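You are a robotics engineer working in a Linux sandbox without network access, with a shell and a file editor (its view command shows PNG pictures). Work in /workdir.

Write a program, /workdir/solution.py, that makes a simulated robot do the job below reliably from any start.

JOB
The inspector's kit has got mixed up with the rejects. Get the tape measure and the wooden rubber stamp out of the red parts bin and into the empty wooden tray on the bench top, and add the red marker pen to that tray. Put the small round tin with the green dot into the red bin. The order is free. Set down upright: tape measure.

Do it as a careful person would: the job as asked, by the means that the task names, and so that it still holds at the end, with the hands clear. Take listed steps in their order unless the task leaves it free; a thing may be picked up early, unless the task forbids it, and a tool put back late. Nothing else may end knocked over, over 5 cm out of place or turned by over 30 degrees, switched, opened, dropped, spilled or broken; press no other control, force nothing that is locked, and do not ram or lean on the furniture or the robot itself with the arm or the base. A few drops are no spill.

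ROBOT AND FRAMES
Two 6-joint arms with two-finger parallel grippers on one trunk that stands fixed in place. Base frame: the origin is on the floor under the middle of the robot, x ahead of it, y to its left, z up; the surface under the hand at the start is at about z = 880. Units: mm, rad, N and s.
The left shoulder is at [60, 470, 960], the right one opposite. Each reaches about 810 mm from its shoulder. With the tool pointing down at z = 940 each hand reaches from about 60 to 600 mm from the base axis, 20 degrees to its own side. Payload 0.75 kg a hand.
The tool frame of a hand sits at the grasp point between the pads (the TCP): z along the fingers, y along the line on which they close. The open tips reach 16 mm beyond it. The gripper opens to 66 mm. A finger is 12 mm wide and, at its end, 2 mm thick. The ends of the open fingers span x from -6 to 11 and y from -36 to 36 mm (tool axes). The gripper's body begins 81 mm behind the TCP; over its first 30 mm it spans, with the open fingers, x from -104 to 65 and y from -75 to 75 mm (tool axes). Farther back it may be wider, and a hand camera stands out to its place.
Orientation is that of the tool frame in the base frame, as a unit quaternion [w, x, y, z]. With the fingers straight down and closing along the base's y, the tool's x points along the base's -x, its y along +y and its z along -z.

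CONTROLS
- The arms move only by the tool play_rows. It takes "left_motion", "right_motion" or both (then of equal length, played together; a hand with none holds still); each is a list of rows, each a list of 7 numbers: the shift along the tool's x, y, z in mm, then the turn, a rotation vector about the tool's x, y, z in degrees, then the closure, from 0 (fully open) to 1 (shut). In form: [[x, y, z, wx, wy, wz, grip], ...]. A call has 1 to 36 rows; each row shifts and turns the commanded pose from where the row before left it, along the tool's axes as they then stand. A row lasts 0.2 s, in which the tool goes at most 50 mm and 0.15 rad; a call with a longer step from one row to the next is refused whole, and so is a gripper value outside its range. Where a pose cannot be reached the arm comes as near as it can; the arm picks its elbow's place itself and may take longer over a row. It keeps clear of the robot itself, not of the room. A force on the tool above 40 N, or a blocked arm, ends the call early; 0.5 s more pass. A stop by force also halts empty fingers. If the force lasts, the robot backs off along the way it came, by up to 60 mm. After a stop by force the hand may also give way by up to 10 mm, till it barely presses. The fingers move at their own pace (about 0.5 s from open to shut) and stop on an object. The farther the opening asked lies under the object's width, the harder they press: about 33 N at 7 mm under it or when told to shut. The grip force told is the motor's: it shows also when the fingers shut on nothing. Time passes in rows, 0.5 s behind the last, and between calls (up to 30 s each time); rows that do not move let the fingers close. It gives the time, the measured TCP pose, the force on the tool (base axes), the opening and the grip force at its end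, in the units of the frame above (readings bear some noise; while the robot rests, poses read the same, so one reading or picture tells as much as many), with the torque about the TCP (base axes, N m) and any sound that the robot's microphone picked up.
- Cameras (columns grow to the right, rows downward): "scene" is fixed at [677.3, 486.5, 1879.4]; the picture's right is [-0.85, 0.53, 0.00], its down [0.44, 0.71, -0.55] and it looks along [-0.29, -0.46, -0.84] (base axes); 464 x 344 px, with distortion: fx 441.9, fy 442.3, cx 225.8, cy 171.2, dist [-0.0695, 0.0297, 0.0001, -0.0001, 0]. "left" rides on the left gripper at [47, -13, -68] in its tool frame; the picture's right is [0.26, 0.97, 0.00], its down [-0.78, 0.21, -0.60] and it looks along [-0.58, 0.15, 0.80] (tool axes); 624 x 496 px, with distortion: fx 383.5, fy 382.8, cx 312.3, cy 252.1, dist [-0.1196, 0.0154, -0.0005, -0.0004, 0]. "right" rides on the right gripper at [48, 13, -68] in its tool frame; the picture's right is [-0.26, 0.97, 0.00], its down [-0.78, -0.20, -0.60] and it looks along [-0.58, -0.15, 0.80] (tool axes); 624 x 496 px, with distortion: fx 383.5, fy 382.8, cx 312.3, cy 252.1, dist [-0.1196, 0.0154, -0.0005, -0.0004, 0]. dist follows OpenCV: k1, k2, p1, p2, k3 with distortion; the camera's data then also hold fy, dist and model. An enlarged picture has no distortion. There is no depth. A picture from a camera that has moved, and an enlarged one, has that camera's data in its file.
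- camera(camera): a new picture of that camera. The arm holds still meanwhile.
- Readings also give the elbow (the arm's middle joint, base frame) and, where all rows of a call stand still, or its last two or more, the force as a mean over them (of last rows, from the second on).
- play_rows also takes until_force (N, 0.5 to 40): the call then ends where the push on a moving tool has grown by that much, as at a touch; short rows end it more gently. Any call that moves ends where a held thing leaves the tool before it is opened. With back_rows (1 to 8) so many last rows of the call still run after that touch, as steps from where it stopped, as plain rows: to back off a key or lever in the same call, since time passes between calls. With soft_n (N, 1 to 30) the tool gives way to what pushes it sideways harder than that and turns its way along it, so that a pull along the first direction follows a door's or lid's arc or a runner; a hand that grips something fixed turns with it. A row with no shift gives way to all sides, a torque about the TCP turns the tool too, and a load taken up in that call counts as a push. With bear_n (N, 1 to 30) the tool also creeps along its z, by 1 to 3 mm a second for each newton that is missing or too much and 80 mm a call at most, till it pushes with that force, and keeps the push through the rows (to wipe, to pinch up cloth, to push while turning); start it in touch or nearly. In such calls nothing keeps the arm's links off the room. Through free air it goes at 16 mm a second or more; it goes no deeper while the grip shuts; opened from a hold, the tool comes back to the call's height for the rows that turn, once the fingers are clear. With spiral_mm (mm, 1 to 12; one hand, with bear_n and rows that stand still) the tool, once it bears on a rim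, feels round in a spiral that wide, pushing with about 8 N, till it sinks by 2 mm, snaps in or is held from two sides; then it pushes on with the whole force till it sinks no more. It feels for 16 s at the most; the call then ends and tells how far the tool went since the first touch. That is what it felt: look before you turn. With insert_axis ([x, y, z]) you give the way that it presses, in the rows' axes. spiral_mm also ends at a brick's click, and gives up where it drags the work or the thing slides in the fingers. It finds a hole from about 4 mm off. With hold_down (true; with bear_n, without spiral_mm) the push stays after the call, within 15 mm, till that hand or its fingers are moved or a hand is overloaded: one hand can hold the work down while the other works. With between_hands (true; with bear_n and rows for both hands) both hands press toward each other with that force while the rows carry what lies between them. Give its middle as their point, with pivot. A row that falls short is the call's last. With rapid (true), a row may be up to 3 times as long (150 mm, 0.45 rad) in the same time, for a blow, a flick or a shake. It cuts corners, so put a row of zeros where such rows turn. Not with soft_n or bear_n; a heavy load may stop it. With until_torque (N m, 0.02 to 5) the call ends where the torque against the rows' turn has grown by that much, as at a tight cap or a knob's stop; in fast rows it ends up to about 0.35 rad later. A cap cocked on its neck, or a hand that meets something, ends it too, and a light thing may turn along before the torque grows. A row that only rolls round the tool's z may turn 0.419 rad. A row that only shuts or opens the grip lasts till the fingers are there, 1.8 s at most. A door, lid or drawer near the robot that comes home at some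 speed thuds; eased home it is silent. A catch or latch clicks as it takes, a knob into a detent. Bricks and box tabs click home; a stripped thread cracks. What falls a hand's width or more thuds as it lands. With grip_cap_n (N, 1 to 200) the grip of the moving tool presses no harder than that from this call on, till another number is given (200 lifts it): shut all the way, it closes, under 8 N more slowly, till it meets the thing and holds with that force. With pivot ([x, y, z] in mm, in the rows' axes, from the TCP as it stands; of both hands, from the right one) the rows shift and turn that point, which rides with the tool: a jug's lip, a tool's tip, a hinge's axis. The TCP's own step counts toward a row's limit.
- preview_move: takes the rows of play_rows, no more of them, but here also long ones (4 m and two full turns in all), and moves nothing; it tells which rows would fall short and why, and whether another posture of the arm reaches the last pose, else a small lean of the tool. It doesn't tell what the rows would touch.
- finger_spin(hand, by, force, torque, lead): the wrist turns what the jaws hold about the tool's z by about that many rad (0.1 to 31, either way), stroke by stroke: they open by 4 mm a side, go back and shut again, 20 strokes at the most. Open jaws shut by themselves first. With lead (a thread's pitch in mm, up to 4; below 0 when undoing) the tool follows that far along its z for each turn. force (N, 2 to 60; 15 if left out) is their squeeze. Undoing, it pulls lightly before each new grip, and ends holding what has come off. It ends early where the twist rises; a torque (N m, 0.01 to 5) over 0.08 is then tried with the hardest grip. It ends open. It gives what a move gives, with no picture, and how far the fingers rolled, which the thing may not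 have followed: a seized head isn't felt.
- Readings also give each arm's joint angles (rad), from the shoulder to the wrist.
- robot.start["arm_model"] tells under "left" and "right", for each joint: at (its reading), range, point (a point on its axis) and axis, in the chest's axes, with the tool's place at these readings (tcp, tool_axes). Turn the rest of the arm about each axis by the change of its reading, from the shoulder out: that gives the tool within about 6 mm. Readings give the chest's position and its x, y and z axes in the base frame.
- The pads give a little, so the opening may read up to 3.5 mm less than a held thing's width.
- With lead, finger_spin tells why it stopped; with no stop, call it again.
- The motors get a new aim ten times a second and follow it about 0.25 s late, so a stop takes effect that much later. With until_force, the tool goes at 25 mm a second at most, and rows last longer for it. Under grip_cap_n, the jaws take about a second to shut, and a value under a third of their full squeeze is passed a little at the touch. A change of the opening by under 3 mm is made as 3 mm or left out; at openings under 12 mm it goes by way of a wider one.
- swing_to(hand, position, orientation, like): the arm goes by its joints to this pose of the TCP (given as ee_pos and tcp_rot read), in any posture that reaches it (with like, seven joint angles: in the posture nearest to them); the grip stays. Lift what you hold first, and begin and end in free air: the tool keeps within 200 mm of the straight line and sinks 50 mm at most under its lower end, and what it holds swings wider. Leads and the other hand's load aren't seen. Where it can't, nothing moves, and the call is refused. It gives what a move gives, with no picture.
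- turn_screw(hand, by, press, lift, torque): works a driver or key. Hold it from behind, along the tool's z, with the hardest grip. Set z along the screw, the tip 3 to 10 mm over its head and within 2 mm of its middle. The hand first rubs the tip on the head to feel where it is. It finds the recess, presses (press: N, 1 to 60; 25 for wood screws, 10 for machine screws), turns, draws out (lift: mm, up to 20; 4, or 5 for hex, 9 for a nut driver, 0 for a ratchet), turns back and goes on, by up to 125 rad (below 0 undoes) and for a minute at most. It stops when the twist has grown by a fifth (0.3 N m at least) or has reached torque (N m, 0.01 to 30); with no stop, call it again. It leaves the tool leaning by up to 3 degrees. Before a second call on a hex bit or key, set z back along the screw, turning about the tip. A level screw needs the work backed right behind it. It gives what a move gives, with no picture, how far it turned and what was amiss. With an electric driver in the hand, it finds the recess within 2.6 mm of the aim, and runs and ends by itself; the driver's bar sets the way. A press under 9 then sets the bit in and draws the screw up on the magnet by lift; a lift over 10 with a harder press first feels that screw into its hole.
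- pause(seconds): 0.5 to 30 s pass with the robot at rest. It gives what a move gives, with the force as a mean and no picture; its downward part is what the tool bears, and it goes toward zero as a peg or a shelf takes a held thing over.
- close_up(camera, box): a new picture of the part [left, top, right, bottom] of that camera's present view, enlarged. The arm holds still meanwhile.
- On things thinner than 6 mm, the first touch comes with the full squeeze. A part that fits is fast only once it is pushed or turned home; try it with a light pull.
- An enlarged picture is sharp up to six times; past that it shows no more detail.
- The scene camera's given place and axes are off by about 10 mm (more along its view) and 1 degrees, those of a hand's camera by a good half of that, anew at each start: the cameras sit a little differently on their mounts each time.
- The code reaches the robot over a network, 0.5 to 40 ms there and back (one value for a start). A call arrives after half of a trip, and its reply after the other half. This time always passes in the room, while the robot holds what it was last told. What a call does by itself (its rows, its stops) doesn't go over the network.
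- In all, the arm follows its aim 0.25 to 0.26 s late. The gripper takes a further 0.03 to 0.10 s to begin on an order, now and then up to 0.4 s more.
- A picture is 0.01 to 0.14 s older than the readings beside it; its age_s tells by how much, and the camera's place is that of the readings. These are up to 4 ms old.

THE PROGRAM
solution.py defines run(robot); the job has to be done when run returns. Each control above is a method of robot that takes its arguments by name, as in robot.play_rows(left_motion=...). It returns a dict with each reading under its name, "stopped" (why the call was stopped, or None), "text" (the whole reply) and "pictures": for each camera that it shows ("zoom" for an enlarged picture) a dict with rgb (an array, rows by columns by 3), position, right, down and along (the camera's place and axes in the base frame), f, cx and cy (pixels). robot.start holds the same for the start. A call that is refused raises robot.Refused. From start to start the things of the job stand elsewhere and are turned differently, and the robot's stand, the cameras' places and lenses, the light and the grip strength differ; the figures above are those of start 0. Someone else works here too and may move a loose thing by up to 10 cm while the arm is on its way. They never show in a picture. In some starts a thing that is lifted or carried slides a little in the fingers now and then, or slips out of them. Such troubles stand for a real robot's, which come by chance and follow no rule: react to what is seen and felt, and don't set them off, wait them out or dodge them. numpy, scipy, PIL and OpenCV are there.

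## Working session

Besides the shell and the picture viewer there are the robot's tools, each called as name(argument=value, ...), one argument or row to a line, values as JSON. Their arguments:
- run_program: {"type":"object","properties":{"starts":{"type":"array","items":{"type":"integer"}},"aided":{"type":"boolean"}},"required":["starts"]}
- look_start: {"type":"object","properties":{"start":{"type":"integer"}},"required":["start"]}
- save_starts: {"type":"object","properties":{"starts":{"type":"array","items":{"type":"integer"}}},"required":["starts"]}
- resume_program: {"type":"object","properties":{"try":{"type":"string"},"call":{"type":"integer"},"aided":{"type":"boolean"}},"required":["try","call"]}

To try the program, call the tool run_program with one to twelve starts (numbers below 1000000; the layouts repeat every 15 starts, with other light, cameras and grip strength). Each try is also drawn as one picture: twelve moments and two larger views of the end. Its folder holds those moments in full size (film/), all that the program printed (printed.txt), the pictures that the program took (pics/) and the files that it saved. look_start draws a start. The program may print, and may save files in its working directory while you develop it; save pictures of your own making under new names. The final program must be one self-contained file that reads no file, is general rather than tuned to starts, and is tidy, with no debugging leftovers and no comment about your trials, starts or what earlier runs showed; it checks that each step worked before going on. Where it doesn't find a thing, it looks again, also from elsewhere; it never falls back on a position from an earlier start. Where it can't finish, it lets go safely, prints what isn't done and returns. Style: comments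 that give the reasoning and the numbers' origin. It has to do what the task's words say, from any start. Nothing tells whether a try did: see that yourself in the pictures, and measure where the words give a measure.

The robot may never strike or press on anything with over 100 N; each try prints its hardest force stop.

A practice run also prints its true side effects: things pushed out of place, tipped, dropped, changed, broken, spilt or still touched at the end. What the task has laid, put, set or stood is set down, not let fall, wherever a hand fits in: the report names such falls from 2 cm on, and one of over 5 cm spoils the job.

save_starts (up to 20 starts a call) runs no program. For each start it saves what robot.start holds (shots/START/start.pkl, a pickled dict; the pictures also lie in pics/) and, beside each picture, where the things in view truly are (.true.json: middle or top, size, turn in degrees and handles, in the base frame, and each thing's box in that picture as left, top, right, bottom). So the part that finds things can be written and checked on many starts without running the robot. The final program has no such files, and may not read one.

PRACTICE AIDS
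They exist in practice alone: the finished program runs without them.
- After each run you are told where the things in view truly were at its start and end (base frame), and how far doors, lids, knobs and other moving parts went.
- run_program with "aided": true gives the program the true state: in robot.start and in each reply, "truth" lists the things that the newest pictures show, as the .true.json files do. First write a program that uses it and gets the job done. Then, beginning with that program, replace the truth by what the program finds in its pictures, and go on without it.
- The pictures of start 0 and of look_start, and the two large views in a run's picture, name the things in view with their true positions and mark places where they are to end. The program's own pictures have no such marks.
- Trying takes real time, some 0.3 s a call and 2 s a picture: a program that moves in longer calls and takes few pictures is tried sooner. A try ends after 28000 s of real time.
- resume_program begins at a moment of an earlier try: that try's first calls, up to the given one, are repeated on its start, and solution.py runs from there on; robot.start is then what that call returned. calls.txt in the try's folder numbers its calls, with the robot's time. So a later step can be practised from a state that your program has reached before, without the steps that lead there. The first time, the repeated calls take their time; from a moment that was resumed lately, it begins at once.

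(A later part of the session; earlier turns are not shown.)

```bash
cd /workdir; cat src/50_plan.py
```

```text
# ---------------------------------------------------------------------------------- planning

ALL_ROUND = np.radians(np.arange(0, 360, 15))
LEANS = np.radians(np.arange(-40, 30, 5))  # beyond +25 degrees the thing is out of the picture
# For each thing: its width between the pads, where the pads' middle goes, the hand's turns on it.
# Tall things are held above their middle, so that they hang upright; on flat ones the tips stay
# some 3 mm off the ground.
GRIPS = {
    "tape": (32.0, (-2, 0, 49), (0, np.pi)),
    "stamp": (26.6, (0, 0, 58), ALL_ROUND),
    "pen": (16.0, (3, 0, 8), (0, np.pi)),
    "tin": (52.0, (0, 0, 7.5), ALL_ROUND),
}
# Each thing's container, in working order: the flat pen goes in before the tall things stand in
# the way, and the bin is empty when the tin comes. The spots (y toward the left arm) leave room
# for the other things; they are a preference only.
GOALS = {"pen": "tray", "stamp": "tray", "tape": "tray", "tin": "bin"}
SPOTS = {"pen": (0, -38), "tape": (-50, 28), "stamp": (50, 28), "tin": (0, 0)}
SHELLS = {name: np.vstack([solid.shell(9) for solid in SHAPES[name]]) for name in GRIPS}
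LEAST_ROOM, AMPLE_ROOM = 4.0, 16.0  # the calibrated hand is within about 2 mm of its aim
HOVER = 55.0  # above a grasp, this keeps the tips over every thing's top


def release_gap(name):
    return min(GRIPS[name][0] + 16, FULL_GAP)


def crowding(room):
    return np.where(room < LEAST_ROOM, np.inf, (np.maximum(AMPLE_ROOM - room, 0) / 4) ** 2)


def strain(hand, tools):
    """A cost that keeps the arm off its limits and the fingers near the vertical."""
    q, reach = inverse(hand, tools)
    cost = (3 * (1 + tools[..., 2, 2]) + (np.maximum(reach - 560, 0) / 25) ** 2
            + (np.maximum(np.abs(q[..., 5]) - 2.5, 0) / 0.3) ** 2 + 0.05 * np.abs(q[..., 5]))
    return np.where(reachable(hand, tools), cost, np.inf)


class Planner:
    """Chooses grasps, set-downs and ways for moving one thing among all the others."""

    CELL, ORIGIN, SIZE = 2.5, np.array([140.0, -680.0, BENCH_Z]), (224, 544, 152)

    def __init__(self, world, name=None):
        """Fills a grid over the bench with the distance to the nearest obstacle, up to 30 mm.
        Floors are left out, as fingertips and things are meant to come close to them."""
        self.world, self.name = world, name
        self.field = np.full(self.SIZE, 30, np.float32)
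        obstacles = [(frame, solid) for other, frame in world.poses.items() if other != name
                     for solid in SHAPES[other][other in LANDMARKS:]]
        if world.anchor is not None:
            obstacles += [(world.anchor, solid) for solid in EQUIPMENT]
        for frame, solid in obstacles:
            corners = apply(frame, solid.corners)
            low, high = self.cell(corners.min(0) - 30), self.cell(corners.max(0) + 30) + 1
            x, y, z = np.ix_(*(start + self.CELL * np.arange(a, b)
                               for start, a, b in zip(self.ORIGIN, low, high)))
            gap = reduce(np.maximum, (np.float32(a * x + b * y) + np.float32(c * z + d)
                                      for a, b, c, d in solid.planes @ inv(frame)))
            part = self.field[tuple(map(slice, low, high))]
            np.minimum(part, gap, out=part)

    def cell(self, points):
        cells = ((points - self.ORIGIN) / self.CELL + 0.5).astype(np.int32)
        return np.clip(cells, 0, np.array(self.SIZE) - 1)

    def room(self, frames, points):
        """For each frame, how far the points that ride with it stay from all obstacles."""
        return np.concatenate([
            self.field[tuple(self.cell(apply(batch, points)).T)].min(0)
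            for batch in np.split(frames, range(200, len(frames), 200))])

    def hand_room(self, tools, gap):
        above_floors = apply(tools, HAND_BODY)[..., 2].min(-1) - BENCH_Z - FLOORS["tray"]
        return np.minimum(self.room(tools, hand_points(gap)), above_floors)

    def shaft_room(self, tools, gap):
        """The hand's room on its way straight down to the poses."""
        return np.min([self.hand_room(raised(tools, h), gap) for h in (0, 25, 50)], axis=0)

    def grasps(self):
        """Tool poses in the thing's frame."""
        _, point, yaws = GRIPS[self.name]
        yaw, lean = combinations(yaws, LEANS)
        return pointing_down(point, yaw, lean) @ pose(place=-PAD)

    def container_spots(self):
        """Upright poses inside the thing's container, with their costs."""
        goal = GOALS[self.name]
        container = self.world.poses[goal]
        if (SHOULDER["left"] - container[:3, 3]) @ container[:3, 1] < 0:
            container = container @ flat_pose(0, 0, 0, np.pi)
        x, y, yaw = combinations(np.arange(-90, 91, 15), np.arange(-48, 49, 8), ALL_ROUND)
        local = flat_pose(x, y, FLOORS[goal], yaw)
        corners = apply(local, np.vstack(bodies_of(self.name, np.eye(4))))
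        inside = (np.abs(corners[..., :2]).max(1) < np.array(INSIDE[goal]) - LEAST_ROOM).all(1)
        cost = np.hypot(x - SPOTS[self.name][0], 2 * (y - SPOTS[self.name][1])) / 40
        if self.name != "tin":
            cost += np.sin(yaw) ** 2 * {"pen": 10, "tape": 3, "stamp": 1}[self.name]
        return container @ local[inside], cost[inside]

    def bench_spots(self):
        """Poses on the open bench, as near to both arms as can be, with their costs."""
        x, y, yaw = combinations(np.arange(BENCH_FRONT + 60, 100, 30), np.arange(-600, 400, 30),
                                 ALL_ROUND)
        spots = self.world.anchor @ flat_pose(x, y, 0, yaw)
        far = np.max([np.linalg.norm(spots[:, :3, 3] - s, axis=1) for s in SHOULDER.values()], 0)
        free = np.array([self.world.container_of(spot[:3, 3]) is None for spot in spots])
        return spots[free], far[free] / 15

    def best_set_down(self, hand, grasps, costs, spots, spot_costs):
        """The cheapest pair of a grasp and a spot, as (cost, grasp, spot)."""
        spot_costs = spot_costs + crowding(self.room(spots, SHELLS[self.name]))
        spots, spot_costs = spots[spot_costs < np.inf], spot_costs[spot_costs < np.inf]
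        i, j = combinations(np.flatnonzero(costs < np.inf), np.arange(len(spots)))
        tools = spots[j] @ grasps[i]
        base = costs[i] + spot_costs[j] + strain(hand, tools)
        bound = base.copy()
        fit = bound < np.inf
        bound[fit] += crowding(self.room(tools[fit], HAND_BODY[::30]))  # quick and too lenient
        order, best = np.argsort(bound), (np.inf, None, None)
        for batch in np.split(order, range(50, len(order), 50)):
            if not len(batch) or bound[batch[0]] >= best[0]:
                break
            total = base[batch] + crowding(self.hand_room(tools[batch], release_gap(self.name)))
            if total.min() < best[0]:
                k = batch[total.argmin()]
                best = total.min(), grasps[i[k]], spots[j[k]]
        return best

    def best_move(self, spots, spot_costs):
        """The hand, the grasp and the spot that serve best to move the thing, or None."""
        options = []
        grasps = self.grasps()
        tools = self.world.poses[self.name] @ grasps
        for hand in HANDS:
            costs = strain(hand, tools)
            fit = costs < np.inf
            if fit.any():
                costs[fit] += crowding(self.shaft_room(tools[fit], FULL_GAP))
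                by_lean = costs.reshape(-1, len(LEANS))  # the best few turns for each lean will do
                by_lean[by_lean > np.sort(by_lean, 0)[:1 if self.name == "tin" else 3][-1]] = np.inf
                options.append((*self.best_set_down(hand, grasps, costs, spots, spot_costs), hand))
        return min(options, key=lambda option: option[0], default=(np.inf, None, None, None))

    def way(self, hand, start, end, load):
        """Legs from start to end: up, across and down, as low as leaves 22 mm of room. The load
        is the points, in the tool frame, of the fingers and of what they hold."""
        best = (-np.inf, None)
        lowest = max(start[2, 3], end[2, 3])
        for extra, pull in zip(*combinations(np.arange(0, max(1210 - lowest, 1), 20), (0, 100))):
            top = [within_reach(hand, raised(tool, lowest + extra - tool[2, 3]))
                   for tool in (start, end)]
            across = path_between(hand, *top)
            if pull:  # a bow toward the robot, away from the tall equipment
                via = within_reach(hand, pose(place=(-pull, 0, 0)) @ across[len(across) // 2])
                across = path_between(hand, top[0], via) + path_between(hand, via, top[1])
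            room = self.room(np.array(top[:1] + across), load).min()
            if room > best[0]:
                best = room, [top[0], across, end]
            if room >= 22:
                break
        return best[1]
```

```bash
cd /workdir; cat src/60_arm.py src/70_job.py; cat dev/trace.py; cat mk.sh
```

```text
# -------------------------------------------------------------------------------------- arms

SLACK = np.array([0.002, 0.012, 0.005, 0.002, 0.002, 0.002])  # half of each joint's dead band


class Setback(Exception):
    """A step did not work out; the thing has to be looked at and planned for anew."""


class Arm:
    """Moves one hand to true poses, making up for its reading errors, sag and friction."""

    def __init__(self, robot, world, hand):
        self.robot, self.world, self.hand = robot, world, hand
        self.readings = robot.start
        self.aim = told_pose(robot.start, hand)  # the commanded pose, from which rows go on
        self.heading = np.zeros(6)  # the way in which each joint went last
        self.opening = self.gap

    @property
    def tool(self):
        return self.world.true_tool(self.hand, told_pose(self.readings, self.hand))

    @property
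    def gap(self):
        return self.readings[self.hand + "_finger_gap"]

    def joints(self, told):
        return inverse(self.hand, told)[0]

    def play(self, steps):
        """Plays pose steps as rows. Raises a Setback if the robot stops them."""
        grip = float(np.clip(1 - self.opening / FULL_GAP, 0, 1))
        rows = [[*step[:3, 3].tolist(), *np.degrees(rotvec(step[:3, :3])).tolist(), grip]
                for step in steps]
        for first in range(0, len(rows), 36):
            self.readings = self.robot.play_rows(**{self.hand + "_motion": rows[first:first + 36]})
            if self.readings["stopped"]:
                self.aim, self.heading = told_pose(self.readings, self.hand), np.zeros(6)
                raise Setback(self.readings["stopped"])

    def set_opening(self, opening):
        self.opening = opening
        self.play([np.eye(4)] * 2)

    def follow(self, path):
        """Goes through true poses. Each joint is led by its present sag and by its dead band."""
        q = self.joints(told_pose(self.readings, self.hand))
        sag = self.joints(self.aim) - q - self.heading * SLACK
        steps = []
        for tool in path:
            q, before = self.joints(self.world.told_tool(self.hand, tool)), q
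            self.heading = np.where(np.abs(q - before) > 0.001, np.sign(q - before), self.heading)
            aims = [self.joints(self.aim), q + sag + self.heading * SLACK]
            end = forward(self.hand, aims[1])
            count = int(max(distance(self.aim, end) / 42, angle_between(self.aim, end) / 0.14)) + 1
            for joints in np.linspace(*aims, count + 1)[1:]:
                aim = forward(self.hand, joints)
                steps.append(inv(self.aim) @ aim)
                self.aim = aim
        self.play(steps + [np.eye(4)])

    def move(self, goal, step=25.0, within=None, tries=4):
        """A straight move; with within, it is corrected until the hand is that near the goal."""
        self.follow(path_between(self.hand, self.tool, goal, step))
        for _ in range(tries if within else 0):
            if distance(self.tool, goal) < within and angle_between(self.tool, goal) < 0.02:
                break
            self.follow([goal])

    def travel(self, goal, planner, load, within=None):
        """Goes to the goal over whatever stands between."""
        top, across, end = planner.way(self.hand, self.tool, goal, load)
        if distance(self.tool, top) > 5:
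            self.move(top, 15, within=5)
        self.follow(across)
        self.move(end, 15, within)

    def look(self):
        picture = self.robot.camera(camera=self.hand)["pictures"][self.hand]
        return self.world.observe(self.hand, picture, self.gap)


# --------------------------------------------------------------------------------------- job

def outlook(x, y, z, degrees, lean=0.0):
    return pointing_down((x, y, z), np.radians(degrees), np.radians(lean))


# Each hand waits before its own shoulder and looks across the bench, above all but the frame.
PARKED = {"left": outlook(320, 430, 1150, -75), "right": outlook(320, -450, 1150, 75)}


class Job:
    def __init__(self, robot):
        self.world = World(robot.start)
        self.arms = {hand: Arm(robot, self.world, hand) for hand in HANDS}

    def go(self, hand, goal, within=None):
        """Takes an empty hand somewhere, once the other one is out of its way."""
        planner = Planner(self.world)
        for other, arm in self.arms.items():
            if other != hand and distance(arm.tool, PARKED[other]) > 60:
                arm.travel(PARKED[other], planner, hand_points(FULL_GAP))
        self.arms[hand].travel(goal, planner, hand_points(FULL_GAP), within)

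    def outlooks(self):
        """Places to look from: first across the bench, then down into the containers."""
        yield from PARKED.items()
        if "bin" in self.world.poses:
            x, y = self.world.poses["bin"][:2, 3]
            yield "left", outlook(x - 90, y + 20, 1140, 0)
        if "tray" in self.world.poses:
            x, y = self.world.poses["tray"][:2, 3]
            yield "right", outlook(x - 90, y - 20, 1130, 0)
        for y, degrees in ((300, 90), (150, -90), (400, 0), (100, 90)):
            yield "left", outlook(350, y, 1140, degrees, -10)
            yield "right", outlook(350, -y, 1140, -degrees, -10)

    def survey(self, names, least=0):
        """Looks from one place after another until all these things have been seen."""
        missing = set(names)
        for count, (hand, tool) in enumerate(self.outlooks()):
            if not missing and count >= least:
                break
            self.go(hand, within_reach(hand, tool))
            view = self.arms[hand].look()
            missing -= {name for name in names if self.world.sight(view, name)}
        return not missing

    def done(self, name):
        world = self.world
        return name in world.poses and world.container_of(
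            middle_of(name, world.poses[name])) == GOALS[name]

    def pick(self, name, hand, grasp):
        """Homes in on the thing by pictures, and shuts the fingers on it."""
        arm, world = self.arms[hand], self.world
        planned = world.poses[name]
        arm.set_opening(FULL_GAP)
        self.go(hand, within_reach(hand, raised(planned @ grasp, HOVER)), within=3)
        for _ in range(3):
            if not world.sight(arm.look(), name):
                raise Setback(f"the {LABELS[name]} is not where it was")
            if distance(world.poses[name], planned) > 20:
                raise Setback(f"the {LABELS[name]} has moved")
            tool = world.poses[name] @ grasp
            hover = within_reach(hand, raised(tool, HOVER))
            near = distance(arm.tool, hover) < 6 and angle_between(arm.tool, hover) < 0.1
            arm.move(hover, 10, within=2)
            if near:
                break
        arm.move(raised(tool, 12), 8, within=2)
        arm.move(tool, 4, within=1.5, tries=3)
        world.sight(arm.look(), name)
        arm.set_opening(0)
        if abs(arm.gap - GRIPS[name][0]) > 7:
            raise Setback(f"the fingers missed the {LABELS[name]}")

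    def put(self, name, hand, grasp, spot):
        arm, world = self.arms[hand], self.world
        planner = Planner(world, name)
        tool = spot @ grasp
        load = np.vstack([hand_points(arm.gap), apply(inv(grasp), SHELLS[name])])
        del world.poses[name]
        arm.move(raised(arm.tool, 25), 8)
        arm.look()
        arm.travel(within_reach(hand, raised(tool, 35)), planner, load, within=3)
        arm.look()
        arm.move(raised(tool, 12), 8, within=2)
        arm.move(raised(tool, -2), 4, within=2, tries=2)
        world.poses[name] = world.resting(name, arm.tool @ inv(grasp))
        arm.look()
        arm.set_opening(release_gap(name))
        arm.move(within_reach(hand, raised(arm.tool, HOVER + 10)), 8)
        arm.set_opening(FULL_GAP)
        world.sight(arm.look(), name)

    def bring(self, name):
        planner = Planner(self.world, name)
        cost, grasp, spot, hand = planner.best_move(*planner.container_spots())
        if cost == np.inf:
            cost, grasp, spot, hand = planner.best_move(*planner.bench_spots())
        self.pick(name, hand, grasp)
        self.put(name, hand, grasp, spot)


def run(robot):
    job = Job(robot)
    job.survey([*LANDMARKS, *GOALS], least=3)
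    for name in GOALS:
        for _ in range(4):
            if job.done(name):
                break
            try:
                if name not in job.world.poses:
                    job.survey([name])
                job.bring(name)
            except Setback as setback:
                print(setback)
                for arm in job.arms.values():
                    arm.set_opening(FULL_GAP)
    job.go("left", PARKED["left"])


# ======================================================================= DEV ONLY
import pickle as _pk, time as _time, traceback as _tb, os as _os
_TN={'tape':'tape','stamp':'stamp','pen':'marker','tin':'desiccant','bin':'reject bin','tray':'empty wooden'}
_log=open('trace.txt','w'); _calls=[]; _state={'n':0,'truth':{},'pic':0}
np.set_printoptions(suppress=True,linewidth=220,precision=1)
def _say(*a): print(f"[{_state['n']}]",*a,file=_log,flush=True)
def _desc(t): return f"{t[:3,3].round(1)} yaw{(np.degrees(np.arctan2(t[1,1],t[0,1]))+90)%360-180:.0f} lean{-np.degrees(np.arcsin(t[2,0])):.0f} side{np.degrees(np.arcsin(t[2,1])):.0f}"
class _Robot:
    def __init__(s,r): s.r=r; s.start=r.start; s.Refused=r.Refused; _calls.append(('start',None,r.start))
    def __getattr__(s,k):
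        def f(**kw):
            _state['n']+=1; r=getattr(s.r,k)(**kw); _calls.append((k,kw,r))
            if r.get('stopped'): _say('STOPPED',r['stopped'])
            for l in r['text'].split('\n'):
                if not any(l.startswith(p) for p in('time','left_','right_','chest','left joints','right joints')) and l.strip() and k!='camera': _say('TEXT',l[:200])
            if r.get('truth'):
                for t in r['truth']:
                    for n,key in _TN.items():
                        if key in t['name'] and 'centre' in t:
                            v=(t['centre'],t['yaw'],t['tilt'],t['foot_top_z'][0])
                            if _state['truth'].get(n)!=v: _say('   TRUTH',n,*v)
                            _state['truth'][n]=v
            return r
        return f
def _wrap(cls,name,before=None,after=None):
    old=getattr(cls,name)
    def new(s,*a,**k):
        if before: before(s,*a,**k)
        try: r=old(s,*a,**k)
        except Setback as e:
            if not getattr(e,'told',0): _say('SETBACK',name,e); e.told=1
            raise
        if after: after(s,r,*a,**k)
        return r
    setattr(cls,name,new)
def _flush():
    if 'view' not in _state: return
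    v,w,n=_state.pop('view'); im=((255*np.clip(v.rgb[:,:,::-1]/255.,0,1)**0.7).astype(np.uint8)*v.valid[...,None]).copy()
    for name,f in _state.get('poses',{}).items():
        for u in v.project(v.outline(bodies_of(name,f),4)[0]): cv2.circle(im,tuple(np.round(u).astype(int).tolist()),1,(0,255,0),-1)
    cv2.putText(im,f'{n} {v.hand}',(8,26),0,0.9,(0,255,255),2); _os.makedirs('ov',exist_ok=True); cv2.imwrite(f'ov/{n:04d}.jpg',im)
def _looked(s,v):
    _flush(); w=s.world; _state['view']=(v,w,_state['n']); _state['poses']=dict(w.poses); fit=getattr(w,'fit',np.zeros(1))
    _say('look',s.hand,_desc(s.tool),f'gap {s.gap} n={len(fit)} med={np.median(abs(fit)) if len(fit) else 0:.2f}',*[f"{n} {w.poses[n][:2,3].round(1)} {np.degrees(yaw_of(w.poses[n])):.0f}" for n in LANDMARKS if n in w.poses])
    pk=[(_state['n'],s.hand,s.gap,_pk.dumps(vars(w)))]; _calls.append(('world',pk,None))
def _sighted(s,r,v,name,*a,**k):
    if name in LANDMARKS: return
    f=s.poses.get(name); _state['poses']=dict(s.poses)
    if r: _say('   sight',name,middle_of(name,f).round(1),f'{np.degrees(yaw_of(f)):.0f} tilt {np.degrees(np.arccos(min(f[2,2],1))):.0f}',*(s.notes[-1][-2:] if s.notes else ()))
    elif f is None: _say('   missing',name)
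    s.notes.clear()
_wrap(Arm,'look',after=_looked); _wrap(World,'sight',after=_sighted)
_wrap(Arm,'move',lambda s,*a,**k:_state.update(m=_state['n']),lambda s,r,g,*a,**k:_say('move',s.hand,_desc(g),'err',(s.tool[:3,3]-g[:3,3]).round(1),f"{np.degrees(angle_between(s.tool,g)):.1f}deg calls {_state['n']-_state['m']} gap {s.gap} F",np.round(s.readings[s.hand+'_contact_force'])))
_wrap(Arm,'set_opening',after=lambda s,r,o:_say('opening',s.hand,o,'->',s.gap,s.readings[s.hand+'_finger_force']))
_wrap(Job,'pick',lambda s,name,hand,*a,**k:_say('=== PICK',name,hand)); _wrap(Job,'put',lambda s,name,hand,*a,**k:_say('=== PUT',name,hand))
_run=run
def run(robot):
    t=_time.time()
    try: _run(_Robot(robot))
    except Exception: _say(_tb.format_exc()); print(_tb.format_exc()[-600:])
    finally:
        _flush(); _say('end',round(_time.time()-t),'s'); _pk.dump(_calls,open('calls.pkl','wb'))
#!/bin/bash
cd /workdir; if [ "$1" = final ]; then cat src/*.py > solution.py; else cat src/*.py dev/trace.py > solution.py; fi; python3 -m py_compile solution.py && wc -l solution.py
```

```bash
cd /workdir; cat runs/010_start0/trace.txt | cut -c1-230; cat dev/common.py dev/ov.py
```

```text
[1]    TRUTH tape [380.0, 70.0, 917.0] -90.0 1 884.0
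[1]    TRUTH stamp [465.0, 70.0, 923.0] -90.0 0 884.0
[1]    TRUTH pen [453.0, -427.0, 889.0] 83.0 0 880.0
[1]    TRUTH tin [296.0, 277.0, 887.0] -125.0 0 880.0
[2] move right [ 320. -450. 1150.] yaw75 lean0 side0 err [-1.1  0.6  0.3] 0.2deg calls 1 gap 66.0 F [13.  0. 11.]
[4] move left [ 320.  430. 1150.] yaw-75 lean0 side0 err [ 0.5 -1.5  1.3] 0.7deg calls 1 gap 66.0 F [13. -1. 12.]
[5] look left [ 319.4  422.2 1156.7] yaw-75 lean3 side-0 gap 66.0 n=148 med=0.34 bin [441.1  77.8] 4
[5]    sight pen [ 525.3 -310.7  889. ] -111 tilt 0 0.79 [-0.1  0.5  0.3]
[5]    missing stamp
[5]    missing tape
[5]    sight tin [303.8 274.9 887. ] 14 tilt 0 1.0 [ 0.   0.6 -0. ]
[7] move right [ 320. -450. 1150.] yaw75 lean0 side0 err [ 0.5  0.4 -0.8] 0.2deg calls 1 gap 66.0 F [ -9.   2. -11.]
[8] look right [ 324.  -455.3 1149.5] yaw71 lean-1 side-1 gap 66.0 n=225 med=0.37 bin [425.2  79.8] 3 tray [ 454.2 -103.2] 0
[8]    sight pen [ 454.5 -433.2  889. ] 82 tilt 0 0.34 [-0.  -0.3  0.2]
[8]    missing stamp
[8]    missing tape
[8]    sight tin [301.8 282.9 887. ] 14 tilt 0 0.91 [0.  0.5 0.1]
[9]    TRUTH bin [420.0, 70.0, 942.0] -90.0 0 880.0
[9]    TRUTH tray [449.0, -99.0, 893.0] 91.0 0 880.0
[10] move left [ 335.2   99.8 1140. ] yaw-0 lean1 side-1 err [-0.5 -1.4  2.2] 0.6deg calls 1 gap 66.0 F [-7.  9. -5.]
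[11] look left [ 342.1   96.9 1133. ] yaw-2 lean0 side-2 gap 66.0 n=132 med=0.22 bin [423.5  75.2] 1 tray [ 451.7 -107.3] -0
[11]    sight stamp [471.1  76.1 923. ] 94 tilt 0 0.01 [-0.1  0.4  0.8]
[11]    sight tape [384.2  75.  917.5] -87 tilt 0 1.0 [-0.   0.7  0.2]
[11]    sight tin [295.8 281.9 887. ] 14 tilt 0 1.0 [ 0.   0.9 -0. ]
[11] === PICK pen right
[12] opening right 66.0 -> 66.0 0.2
[14] move left [ 342.1   96.9 1150. ] yaw-2 lean3 side-5 err [1.7 0.2 0.4] 0.4deg calls 2 gap 66.0 F [ -2.   3. -12.]
[16] move left [ 320.  430. 1150.] yaw-75 lean0 side0 err [-0.9  0.8 -0.7] 0.3deg calls 1 gap 66.0 F [-8.  2. -9.]
[19] move right [ 455.4 -426.3  954. ] yaw82 lean0 side0 err [ 1.4 -0.7  0.5] 0.4deg calls 2 gap 66.0 F [14.  3.  3.]
[20] look right [ 458.4 -425.4  950.6] yaw82 lean-0 side-0 gap 66.0 n=95 med=0.16 bin [425.9  76.8] 1 tray [ 455.4 -105.4] 0
[20]    sight pen [ 455.1 -437.3  889. ] 83 tilt 0 0.52 [-0.   0.9  0.2]
[22] move right [ 456.  -430.4  954. ] yaw83 lean0 side0 err [-1.4 -1.1 -0.1] 0.2deg calls 2 gap 66.0 F [ 2. -1. -7.]
[23] look right [ 454.6 -431.4  953.9] yaw83 lean0 side0 gap 66.0 n=97 med=0.12 bin [426.   76.8] 1 tray [ 455.6 -105.3] 0
[23]    sight pen [ 454.2 -437.7  889. ] 82 tilt 0 0.55 [-0.   0.9  0.2]
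[24] move right [ 455.2 -430.8  954. ] yaw82 lean0 side0 err [0.5 1.  1.1] 0.4deg calls 1 gap 66.0 F [-13.  -2.  -5.]
[27] move right [ 455.2 -430.8  911. ] yaw82 lean0 side0 err [ 0.5 -0.2 -1.9] 0.2deg calls 3 gap 66.0 F [ 2. -1. -5.]
[29] move right [ 455.2 -430.8  899. ] yaw82 lean0 side0 err [-0.5  0.2 -0.7] 0.1deg calls 2 gap 66.0 F [-1. -0.  4.]
[30] look right [ 454.7 -429.7  897.9] yaw82 lean0 side-0 gap 66.0 n=12 med=0.53 bin [426.4  77.1] 1 tray [ 455.8 -105.1] 0
[30]    sight pen [ 453.9 -437.7  889. ] 82 tilt 0 0.34 [-0.   0.9  0.2]
[31]    TRUTH pen [452.0, -427.0, 889.0] 83.0 1 880.0
[31] opening right 0 -> 15.5 32.2
[31] === PUT pen right
[32]    TRUTH pen [451.0, -427.0, 910.0] 83.0 2 900.0
[32] move right [ 454.  -430.2  921.9] yaw82 lean-0 side0 err [-0.9  0.3 -4. ] 0.6deg calls 1 gap 15.5 F [-1.  1. -9.]
[33] look right [ 453.  -429.9  917.8] yaw82 lean-0 side1 gap 15.5 n=0 med=0.00 bin [426.4  77.1] 1 tray [ 455.8 -105.1] 0
[34]    TRUTH pen [451.0, -427.0, 956.0] 83.0 2 946.0
[34] move right [ 453.  -429.9  963. ] yaw82 lean-0 side1 err [-0.3 -0.2  0.1] 0.1deg calls 1 gap 15.5 F [ -2.   0. -10.]
[35]    TRUTH pen [451.0, -127.0, 959.0] 0.0 1 949.0
[36]    TRUTH pen [449.0, -125.0, 937.0] 0.0 1 928.0
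[36] move right [ 458.6 -131.3  943. ] yaw-0 lean0 side0 err [-0.   1.1  2. ] 0.2deg calls 1 gap 15.5 F [4. 3. 6.]
[37] look right [ 460.3 -129.5  947.1] yaw-0 lean0 side1 gap 15.5 n=67 med=0.11 bin [426.1  76.1] 1 tray [ 456.5 -104.8] 0
[38]    TRUTH pen [447.0, -126.0, 910.0] 0.0 0 901.0
[38] move right [ 458.6 -131.3  920. ] yaw-0 lean0 side0 err [-0.4  0.3  0. ] 0.2deg calls 1 gap 15.5 F [4. 4. 6.]
[39]    TRUTH pen [447.0, -126.0, 898.0] 0.0 0 889.0
[41]    TRUTH pen [447.0, -126.0, 898.0] 0.0 1 889.0
[41] move right [ 458.6 -131.3  906. ] yaw-0 lean0 side0 err [0.4 0.6 1.8] 0.6deg calls 3 gap 15.5 F [16. 15. 10.]
[42] look right [ 458.9 -130.6  907.7] yaw-1 lean0 side0 gap 15.5 n=46 med=0.13 bin [426.1  76.1] 1 tray [ 456.6 -104.9] 0
[43]    TRUTH pen [447.0, -125.0, 898.0] 0.0 0 889.0
[43] opening right 32.0 -> 31.4 0.0
[44] move right [ 459.4 -132.   971.8] yaw-1 lean0 side0 err [ -0.8  -0.6 -14.9] 1.6deg calls 1 gap 31.4 F [ -3.  -3. -10.]
[45] opening right 66.0 -> 65.3 0.1
[46] look right [ 458.3 -132.4  957.9] yaw-1 lean-1 side-1 gap 65.3 n=108 med=0.13 bin [426.3  76. ] 1 tray [ 456.8 -104.6] 0
[46]    sight pen [ 453.5 -130.1  897.9] -2 tilt 1 0.54 [-0.   0.9  0.9]
[46] === PICK stamp left
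[47] opening left 66.0 -> 66.0 0.1
[49] move right [ 458.3 -132.4 1150. ] yaw1 lean14 side12 err [-0.7  0.8 -1.4] 0.4deg calls 2 gap 65.3 F [-20. -19. -19.]
[51] move right [ 320. -450. 1150.] yaw75 lean0 side0 err [-0.1 -0.8 -1. ] 0.3deg calls 1 gap 65.3 F [-7. -2. -6.]
[53] move left [ 462.8   75.5 1005.3] yaw-176 lean-25 side0 err [-0.1  0.7  2.3] 0.3deg calls 1 gap 66.0 F [ 0. -4.  6.]
[54] look left [ 462.7   76.2 1007.6] yaw-176 lean-25 side0 gap 66.0 n=0 med=0.00 bin [426.3  76. ] 1 tray [ 456.8 -104.6] 0
[54]    sight stamp [472.1  76.6 923. ] 91 tilt 0 1.0 [-0.1  0.9  0.7]
[58] move left [ 463.8   76.5 1005.3] yaw-179 lean-25 side0 err [-0.5  0.3  1.9] 0.4deg calls 4 gap 66.0 F [-7. 10. -6.]
[60] move left [463.8  76.5 962.3] yaw-179 lean-25 side0 err [-0.5 -0.   0.4] 0.2deg calls 2 gap 66.0 F [ 2. -4.  7.]
[61] move left [463.8  76.5 950.3] yaw-179 lean-25 side0 err [ 0.  -0.2 -1.1] 0.4deg calls 1 gap 66.0 F [ 1. -3.  6.]
[62] look left [463.8  76.3 949.1] yaw-179 lean-25 side0 gap 66.0 n=0 med=0.00 bin [426.3  76. ] 1 tray [ 456.8 -104.6] 0
[62]    sight stamp [472.6  76.6 923. ] 90 tilt 0 1.0 [-0.3  0.8  0.4]
[63]    TRUTH stamp [465.0, 71.0, 923.0] -90.0 0 884.0
[63] opening left 0 -> 26.4 33.1
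[63] === PUT stamp left
[64]    TRUTH stamp [465.0, 71.0, 938.0] -90.0 1 899.0
[64] move left [463.9  76.5 973.7] yaw-179 lean-25 side0 err [-0.2  0.2 -9.7] 1.2deg calls 1 gap 26.4 F [ -5.   5. -11.]
[65] look left [463.7  76.7 964. ] yaw-180 lean-24 side-1 gap 26.4 n=0 med=0.00 bin [426.3  76. ] 1 tray [ 456.8 -104.6] 0
[66]    TRUTH stamp [467.0, 72.0, 1093.0] -85.0 5 1051.0
[67]    TRUTH stamp [465.0, 69.0, 1084.0] -85.0 3 1044.0
[67] move left [ 463.7   76.7 1110.3] yaw-180 lean-27 side3 err [-1.4 -1.  -0.4] 0.2deg calls 2 gap 26.4 F [-5.  7. -2.]
[68]    TRUTH stamp [414.0, -50.0, 1087.0] 129.0 40 1035.0
[69]    TRUTH stamp [395.0, -82.0, 1089.0] -171.0 18 1044.0
[70]    TRUTH stamp [388.0, -81.0, 967.0] -172.0 3 927.0
[70] move left [396.6 -64.6 990.3] yaw90 lean-26 side-1 err [-0.8 -1.9  1.9] 0.2deg calls 1 gap 26.1 F [-11.  16.  -3.]
[71] look left [394.3 -67.2 992.5] yaw90 lean-27 side-1 gap 26.1 n=84 med=0.37 bin [424.8  76.1] 1 tray [ 456.  -104.5] 1
[72]    TRUTH stamp [388.0, -77.0, 941.0] -172.0 1 902.0
[72] move left [396.6 -64.6 967.3] yaw90 lean-25 side0 err [-1.8  0.1  0.2] 0.2deg calls 1 gap 26.1 F [ 3. -6.  7.]
[73]    TRUTH stamp [389.0, -79.0, 930.0] -172.0 1 890.0
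[74]    TRUTH stamp [389.0, -79.0, 928.0] -172.0 0 889.0
[74]    TRUTH pen [448.0, -126.0, 898.0] 0.0 0 889.0
[75]    TRUTH stamp [390.0, -77.0, 928.0] -171.0 0 889.0
[75]    TRUTH pen [448.0, -125.0, 898.0] 0.0 0 889.0
[75]    TRUTH tray [450.0, -98.0, 893.0] 91.0 0 880.0
[75] move left [396.6 -64.6 953.3] yaw90 lean-25 side0 err [-0.1  0.   1.1] 0.3deg calls 3 gap 26.1 F [-8. 10.  4.]
[76] look left [396.4 -64.6 954.8] yaw90 lean-25 side-0 gap 26.1 n=94 med=0.29 bin [424.3  75.1] 1 tray [ 455.7 -104.8] 1
[77] opening left 42.6 -> 42.9 0.1
[78] move left [ 397.3  -62.7 1015.2] yaw90 lean-28 side-3 err [  1.   -1.3 -13.2] 1.4deg calls 1 gap 42.9 F [  8. -14.  -2.]
[79] STOPPED stopped in row 2 (left hand): the force on the tool passed its limit at 40 N (the readings are from after the stop); the commanded pose is now the measured one
[79] TEXT stops so far: 1, the hardest at 40 N
[79] TEXT stopped in row 2 (left hand): the force on the tool passed its limit at 40 N (the readings are from after the stop); the commanded pose is now the measured one
[79] SETBACK set_opening stopped in row 2 (left hand): the force on the tool passed its limit at 40 N (the readings are from after the stop); the commanded pose is now the measured one
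[80] TEXT stops so far: 1, the hardest at 40 N
[80] opening left 66.0 -> 66.0 0.1
[81] TEXT stops so far: 1, the hardest at 40 N
[81] opening right 66.0 -> 65.3 0.1
[81] === PICK tape left
[82] TEXT stops so far: 1, the hardest at 40 N
[82] opening left 66.0 -> 66.0 0.1
[83] STOPPED stopped in row 3 (left hand): the force on the tool passed its limit at 40 N (the readings are from after the stop); the commanded pose is now the measured one
[83] TEXT stops so far: 2, the hardest at 40 N
[83] TEXT stopped in row 3 (left hand): the force on the tool passed its limit at 40 N (the readings are from after the stop); the commanded pose is now the measured one
[83] SETBACK move stopped in row 3 (left hand): the force on the tool passed its limit at 40 N (the readings are from after the stop); the commanded pose is now the measured one
[84] TEXT stops so far: 2, the hardest at 40 N
[84] opening left 66.0 -> 66.0 0.1
[85] TEXT stops so far: 2, the hardest at 40 N
[85] opening right 66.0 -> 65.3 0.0
[85] === PICK tape left
[86] TEXT stops so far: 2, the hardest at 40 N
[86] opening left 66.0 -> 66.0 0.0
[87] TEXT stops so far: 2, the hardest at 40 N
[88] STOPPED stopped in row 2 (left hand): the force on the tool passed its limit at 40 N (the readings are from after the stop); the commanded pose is now the measured one
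[88] TEXT stops so far: 3, the hardest at 40 N
[88] TEXT stopped in row 2 (left hand): the force on the tool passed its limit at 40 N (the readings are from after the stop); the commanded pose is now the measured one
[88] SETBACK move stopped in row 2 (left hand): the force on the tool passed its limit at 40 N (the readings are from after the stop); the commanded pose is now the measured one
[89] TEXT stops so far: 3, the hardest at 40 N
[89] opening left 66.0 -> 66.0 0.1
[90] TEXT stops so far: 3, the hardest at 40 N
[90] opening right 66.0 -> 65.3 0.0
[90] === PICK tape left
[91] TEXT stops so far: 3, the hardest at 40 N
[91] opening left 66.0 -> 66.0 0.0
[92] TEXT stops so far: 3, the hardest at 40 N
[93] TEXT stops so far: 3, the hardest at 40 N
[93] move left [ 398.   -63.9 1071.8] yaw91 lean-35 side-6 err [ 0.2 -0.4  1.2] 0.2deg calls 2 gap 66.0 F [ 11. -17.   2.]
[94] TEXT stops so far: 3, the hardest at 40 N
[95] TEXT stops so far: 3, the hardest at 40 N
[96] TEXT stops so far: 3, the hardest at 40 N
[96] move left [384.4  71.8 998.6] yaw-87 lean-5 side0 err [0.2 0.5 0. ] 0.1deg calls 2 gap 66.0 F [ 4. -6.  8.]
[97] look left [384.7  72.1 998. ] yaw-87 lean-5 side0 gap 66.0 n=73 med=0.16 bin [425.4  74.3] 1 tray [ 456.2 -105.4] 1
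[97]    sight tape [385.1  76.  917.5] -90 tilt 0 1.0 [-0.1  0.9  0.9]
[98] TEXT stops so far: 3, the hardest at 40 N
[99] TEXT stops so far: 3, the hardest at 40 N
[100] TEXT stops so far: 3, the hardest at 40 N
[100] move left [385.   72.8 998.6] yaw-90 lean-5 side0 err [ 0.7  0.2 -1.3] 0.2deg calls 3 gap 66.0 F [-1. -1. -8.]
[101] TEXT stops so far: 3, the hardest at 40 N
[102] TEXT stops so far: 3, the hardest at 40 N
[103] TEXT stops so far: 3, the hardest at 40 N
[103] move left [385.   72.8 955.6] yaw-90 lean-5 side0 err [-1.1  0.1 -1.7] 0.2deg calls 3 gap 66.0 F [  6. -12.   6.]
[104] TEXT stops so far: 3, the hardest at 40 N
[105] TEXT stops so far: 3, the hardest at 40 N
[105] move left [385.   72.8 943.6] yaw-90 lean-5 side0 err [-0.2  0.1 -0.4] 0.2deg calls 2 gap 66.0 F [ 5. -7.  7.]
[106] look left [384.8  72.9 943.2] yaw-90 lean-5 side-0 gap 66.0 n=0 med=0.00 bin [425.4  74.3] 1 tray [ 456.2 -105.4] 1
[106]    sight tape [385.6  75.5 917.5] -90 tilt 0 1.0 [-0.2  0.9  0.7]
[107] TEXT stops so far: 3, the hardest at 40 N
[107]    TRUTH tape [378.0, 70.0, 917.0] -90.0 1 884.0
[107] opening left 0 -> 31.7 32.8
[107] === PUT tape left
[108] TEXT stops so far: 3, the hardest at 40 N
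[108]    TRUTH tape [377.0, 71.0, 933.0] -91.0 2 898.0
[108] move left [384.4  72.7 968. ] yaw-90 lean-5 side-0 err [-0.8  0.1 -4.2] 0.5deg calls 1 gap 31.7 F [ -7.  11. -12.]
[109] look left [383.6  72.7 963.8] yaw-90 lean-5 side-0 gap 31.7 n=0 med=0.00 bin [425.4  74.3] 1 tray [ 456.2 -105.4] 1
[110] TEXT stops so far: 3, the hardest at 40 N
[110]    TRUTH tape [381.0, 67.0, 1064.0] -91.0 8 1025.0
[110] move left [ 383.6   72.7 1094.6] yaw-90 lean3 side6 err [ 0.3  1.  -0.1] 0.5deg calls 1 gap 31.7 F [ 5. -5.  3.]
[111] TEXT stops so far: 3, the hardest at 40 N
[111]    TRUTH tape [302.0, 220.0, 1065.0] -180.0 2 1030.0
[112] TEXT stops so far: 3, the hardest at 40 N
[112]    TRUTH tape [302.0, 221.0, 944.0] -180.0 3 909.0
[113] TEXT stops so far: 3, the hardest at 40 N
[113]    TRUTH tape [301.0, 220.0, 940.0] 180.0 2 905.0
[113] move left [304.7 223.8 974.6] yaw-179 lean-5 side0 err [-0.9 -0.7 -0. ] 0.2deg calls 2 gap 31.7 F [ 1. -2.  5.]
[114] look left [302.7 223.4 973.7] yaw-180 lean-5 side0 gap 31.7 n=112 med=0.29 bin [427.1  74.1] 0 tray [ 456.8 -106. ] 1
[115] TEXT stops so far: 3, the hardest at 40 N
[115]    TRUTH tape [302.0, 220.0, 918.0] 180.0 2 883.0
[115] move left [304.7 223.8 951.6] yaw-179 lean-5 side0 err [-0.7 -0.   0. ] 0.2deg calls 1 gap 31.7 F [ 0. -2.  6.]
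[116] TEXT stops so far: 3, the hardest at 40 N
[116]    TRUTH tape [304.0, 219.0, 913.0] 180.0 0 880.0
[117] TEXT stops so far: 3, the hardest at 40 N
[117]    TRUTH tape [305.0, 219.0, 913.0] 180.0 0 880.0
[118] STOPPED stopped in row 2 (left hand): the force on the tool passed its limit at 40 N (the readings are from after the stop); the commanded pose is now the measured one
[118] TEXT stops so far: 4, the hardest at 40 N
[118] TEXT stopped in row 2 (left hand): the force on the tool passed its limit at 40 N (the readings are from after the stop); the commanded pose is now the measured one
[118] SETBACK move stopped in row 2 (left hand): the force on the tool passed its limit at 40 N (the readings are from after the stop); the commanded pose is now the measured one
[119] TEXT stops so far: 4, the hardest at 40 N
[119]    TRUTH tape [305.0, 219.0, 913.0] 180.0 1 880.0
[119] opening left 66.0 -> 65.7 0.0
[120] TEXT stops so far: 4, the hardest at 40 N
[120] opening right 66.0 -> 65.3 0.0
[121] TEXT stops so far: 4, the hardest at 40 N
[121] move left [ 308.5  223.1 1150. ] yaw-179 lean-7 side1 err [-0.1 -0.6 -1.8] 0.3deg calls 1 gap 65.7 F [ -9.  12. -13.]
[122] TEXT stops so far: 4, the hardest at 40 N
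[123] TEXT stops so far: 4, the hardest at 40 N
[123] move left [ 320.  430. 1150.] yaw-75 lean0 side0 err [0.6 1.2 0. ] 0.2deg calls 1 gap 65.7 F [13. -1.  9.]
[124] look left [ 321.   431.1 1150.1] yaw-75 lean-0 side-0 gap 65.7 n=177 med=0.65 bin [426.9  74.2] 1 tray [ 456.8 -106.2] 1
[124]    sight tape [311.1 224.7 913.5] -177 tilt 0 0.0 [0. 0. 0.]
[124] === PICK tape left
[125] TEXT stops so far: 4, the hardest at 40 N
[125] opening left 66.0 -> 65.7 0.1
[126] TEXT stops so far: 4, the hardest at 40 N
[127] TEXT stops so far: 4, the hardest at 40 N
[128] TEXT stops so far: 4, the hardest at 40 N
[128] move left [303.2 224.3 990.7] yaw-177 lean-35 side0 err [ 0.4  0.4 -0.8] 0.2deg calls 2 gap 65.7 F [ 1. -2.  7.]
[129] look left [303.7 224.3 990.2] yaw-177 lean-35 side-0 gap 65.7 n=68 med=0.09 bin [427.1  74.3] 1 tray [ 456.8 -106.2] 1
[129]    missing tape
[129] SETBACK pick the tape measure is not where it was
[130] TEXT stops so far: 4, the hardest at 40 N
[130] opening left 66.0 -> 65.7 0.1
[131] TEXT stops so far: 4, the hardest at 40 N
[131] opening right 66.0 -> 65.3 0.0
[131] === PICK tin left
[132] TEXT stops so far: 4, the hardest at 40 N
[132] opening left 66.0 -> 65.7 0.1
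[133] TEXT stops so far: 4, the hardest at 40 N
[133] move left [ 303.1  224.6 1009.1] yaw-177 lean-35 side-0 err [-1.1  0.4 -3.1] 0.4deg calls 1 gap 65.7 F [  1.   1. -10.]
[134] TEXT stops so far: 4, the hardest at 40 N
[135] TEXT stops so far: 4, the hardest at 40 N
[135] move left [296.5 281.2 954.2] yaw-46 lean15 side0 err [-0.2  0.7  2.6] 0.3deg calls 1 gap 65.7 F [ 1. -0.  8.]
[136] look left [296.8 280.7 957.1] yaw-45 lean15 side-0 gap 65.7 n=71 med=0.20 bin [426.9  74.2] 1 tray [ 457.1 -106.5] 1
[136]    sight tin [301.8 280.4 887. ] 14 tilt 0 1.0 [ 0.   0.9 -0. ]
[137] TEXT stops so far: 4, the hardest at 40 N
[138] TEXT stops so far: 4, the hardest at 40 N
[138] move left [302.5 279.7 954.2] yaw-46 lean15 side0 err [ 0.5 -0.3 -0.4] 0.6deg calls 2 gap 65.7 F [-0. -3. -8.]
[139] look left [303.1 279.4 953.8] yaw-45 lean15 side-0 gap 65.7 n=73 med=0.14 bin [426.9  74.1] 1 tray [ 457.1 -106.5] 1
[139]    sight tin [301.3 279.9 887. ] 14 tilt 0 1.0 [ 0.   0.9 -0. ]
[140] TEXT stops so far: 4, the hardest at 40 N
[140] move left [302.  279.2 954.2] yaw-46 lean15 side0 err [ 1.3 -0.6  1.2] 0.3deg calls 1 gap 65.7 F [  0.   1. -10.]
[141] TEXT stops so far: 4, the hardest at 40 N
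[142] TEXT stops so far: 4, the hardest at 40 N
[142] move left [302.  279.2 911.2] yaw-46 lean15 side0 err [ 0.4  1.  -0.9] 0.4deg calls 2 gap 65.7 F [ 1. -0.  5.]
[143] TEXT stops so far: 4, the hardest at 40 N
[143] move left [302.  279.2 899.2] yaw-46 lean15 side0 err [-0.   0.5  0.4] 0.3deg calls 1 gap 65.7 F [ 2. -1.  8.]
[144] look left [301.9 279.6 899.7] yaw-46 lean15 side0 gap 65.7 n=36 med=0.33 bin [426.9  74.2] 1 tray [ 457.1 -106.5] 1
[144]    sight tin [301.8 280.4 887. ] 14 tilt 0 1.0 [ 0.   0.9 -0. ]
[145] TEXT stops so far: 4, the hardest at 40 N
[145] opening left 0 -> 49.8 32.5
[145] === PUT tin left
[146] TEXT stops so far: 4, the hardest at 40 N
[146]    TRUTH tin [294.0, 277.0, 909.0] -125.0 0 902.0
[146] move left [302.  279.5 924.2] yaw-46 lean15 side0 err [-2.3  0.8 -2.8] 0.4deg calls 1 gap 49.8 F [  1.   0. -12.]
[147] look left [299.7 280.3 921.4] yaw-46 lean15 side0 gap 49.8 n=46 med=0.21 bin [427.   74.2] 1 tray [ 457.1 -106.5] 1
[148] TEXT stops so far: 4, the hardest at 40 N
[148]    TRUTH tin [294.0, 278.0, 1046.0] -126.0 0 1039.0
[148] move left [ 299.7  280.3 1058.2] yaw-46 lean15 side0 err [ 0.   0.2 -0.1] 0.5deg calls 1 gap 49.8 F [  2.  -1. -11.]
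[149] TEXT stops so far: 4, the hardest at 40 N
[149]    TRUTH tin [438.0, 46.0, 1043.0] -168.0 3 1034.0
[150] TEXT stops so far: 4, the hardest at 40 N
[150]    TRUTH tin [435.0, 46.0, 928.0] -169.0 1 920.0
[150] move left [442.3  49.5 938.2] yaw-89 lean15 side0 err [-0.9 -0.   2.3] 0.5deg calls 1 gap 49.8 F [ 5. -5.  6.]
[151]    TRUTH tin [435.0, 46.0, 927.0] -169.0 1 920.0
[151] look left [441.5  49.4 940.5] yaw-90 lean15 side-0 gap 49.8 n=0 med=0.00 bin [427.   74.2] 1 tray [ 457.1 -106.5] 1
[152] TEXT stops so far: 4, the hardest at 40 N
[152]    TRUTH tin [435.0, 47.0, 903.0] -169.0 0 896.0
[152] move left [442.3  49.5 915.2] yaw-89 lean15 side0 err [-0.8  0.5  0.7] 0.3deg calls 1 gap 49.8 F [ 4. -4.  7.]
[153] TEXT stops so far: 4, the hardest at 40 N
[153]    TRUTH tin [436.0, 45.0, 891.0] -169.0 0 884.0
[154] TEXT stops so far: 4, the hardest at 40 N
[155] TEXT stops so far: 4, the hardest at 40 N
[155] move left [442.3  49.5 901.2] yaw-89 lean15 side0 err [ 0.5 -1.2  2.5] 0.9deg calls 3 gap 49.5 F [ 15. -17.  16.]
[156] look left [442.8  48.2 903.6] yaw-90 lean16 side0 gap 49.5 n=0 med=0.00 bin [427.   74.2] 1 tray [ 457.1 -106.5] 1
[157] TEXT stops so far: 4, the hardest at 40 N
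[157]    TRUTH tin [434.0, 45.0, 891.0] -169.0 0 884.0
[157]    TRUTH bin [417.0, 71.0, 942.0] -90.0 0 880.0
[157] opening left 66.0 -> 65.3 0.1
[158] TEXT stops so far: 4, the hardest at 40 N
[158]    TRUTH tin [434.0, 47.0, 891.0] -169.0 0 884.0
[158]    TRUTH bin [417.0, 72.0, 942.0] -90.0 0 880.0
[158] move left [443.4  49.6 967.5] yaw-89 lean16 side0 err [ -1.6   2.6 -19.2] 2.6deg calls 1 gap 65.7 F [-3.  2. -9.]
[159] TEXT stops so far: 4, the hardest at 40 N
[159] opening left 66.0 -> 65.7 0.1
[160] look left [442.1  52.1 948.9] yaw-90 lean14 side-1 gap 65.7 n=0 med=0.00 bin [427.   74.2] 1 tray [ 457.1 -106.5] 1
[160]    sight tin [440.4  49.6 891.4] -30 tilt 1 1.0 [0.  0.9 0.4]
[161] TEXT stops so far: 4, the hardest at 40 N
[162] TEXT stops so far: 4, the hardest at 40 N
[162] move left [ 442.1   52.1 1150. ] yaw-89 lean28 side12 err [-0.7  0.9  4. ] 0.6deg calls 2 gap 65.7 F [ 3. -4.  8.]
[163] TEXT stops so far: 4, the hardest at 40 N
[164] TEXT stops so far: 4, the hardest at 40 N
[164] move left [ 320.  430. 1150.] yaw-75 lean0 side0 err [-1.2  1.1 -1.1] 0.2deg calls 1 gap 65.7 F [-10.   3. -13.]
[164] end 308 s
import sys, pickle, time, glob
sys.path.insert(0,'/workdir/dev')
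src=''.join(open(f).read() for f in sorted(glob.glob('/workdir/src/*.py')))
open('/workdir/dev/cat.py','w').write(src)
from cat import *
def grid(ims,n,scale=1,path='/workdir/viz/a.png'):
    H=max(i.shape[0] for i in ims);W=max(i.shape[1] for i in ims)
    ims=[np.pad(i,((0,H-i.shape[0]),(0,W-i.shape[1]),(0,0))) for i in ims]; ims+=[np.zeros_like(ims[0])]*(-len(ims)%n)
    g=np.vstack([np.hstack(ims[k:k+n]) for k in range(0,len(ims),n)])
    cv2.imwrite(path,cv2.resize(g,None,fx=scale,fy=scale,interpolation=cv2.INTER_AREA))
def bgr(v): return ((255*np.clip(v.rgb[:,:,::-1]/255.,0,1)**0.7).astype(np.uint8)*v.valid[...,None]).copy()
def draw(v,bodies,im=None,col=(0,255,0),spacing=3):
    if im is None: im=bgr(v)
    X,N=v.outline(bodies,spacing)
    for u in v.project(X): cv2.circle(im,tuple(np.round(u).astype(int)),0,col,-1)
    return im
def tr(r,name,key='centre'):
    for t in r['truth']:
        if name in t['name'] and key in t: return t
np.set_printoptions(suppress=True,linewidth=200,precision=2)
_C={}
def load(run):
    if run not in _C: _C.clear(); _C[run]=pickle.load(open(glob.glob(f'/workdir/runs/{run}*')[0]+'/calls.pkl','rb'))
    return _C[run]
def looks(run): return [kw[0][0] for k,kw,r in load(run) if k=='world']
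def replay(run,n):
    """world and view just after look n"""
    C=load(run)
    for i,(k,kw,r) in enumerate(C):
        if k=='world' and kw[0][0]==n:
            _,h,gap,st=kw[0]; w=World.__new__(World); w.__dict__=pickle.loads(st); w.notes=[]; reply=C[i-1][2]
            v=View(reply['pictures'][h],w.greys[h]); v.hand=h; v.gap=gap; v.camera=w.mounts[h]; v.free=v.valid&~v.mask(finger_corners(gap,-55),4); v.camera=w.camera(v); v.reply=reply
            return w,v
def ev_img(v,e):
    a=list(e.values()); a=(a+a)[:2]
    return (np.dstack([a[1],a[0],a[0]])*v.free[...,None]*127+127).astype(np.uint8)
import sys,cv2,numpy as np,glob
d=glob.glob(f'/workdir/runs/{sys.argv[1]}*')[0]
fs=[f'{d}/ov/{int(n):04d}.jpg' for n in sys.argv[2:]]
ims=[cv2.imread(f) for f in fs]; n=min(len(ims),3 if len(ims)<=6 else 4)
ims+=[np.zeros_like(ims[0])]*(-len(ims)%n)
g=np.vstack([np.hstack(ims[k:k+n]) for k in range(0,len(ims),n)]); sc=min(1,1400/g.shape[1])
cv2.imwrite('/workdir/viz/a.png',cv2.resize(g,None,fx=sc,fy=sc,interpolation=cv2.INTER_AREA))
```

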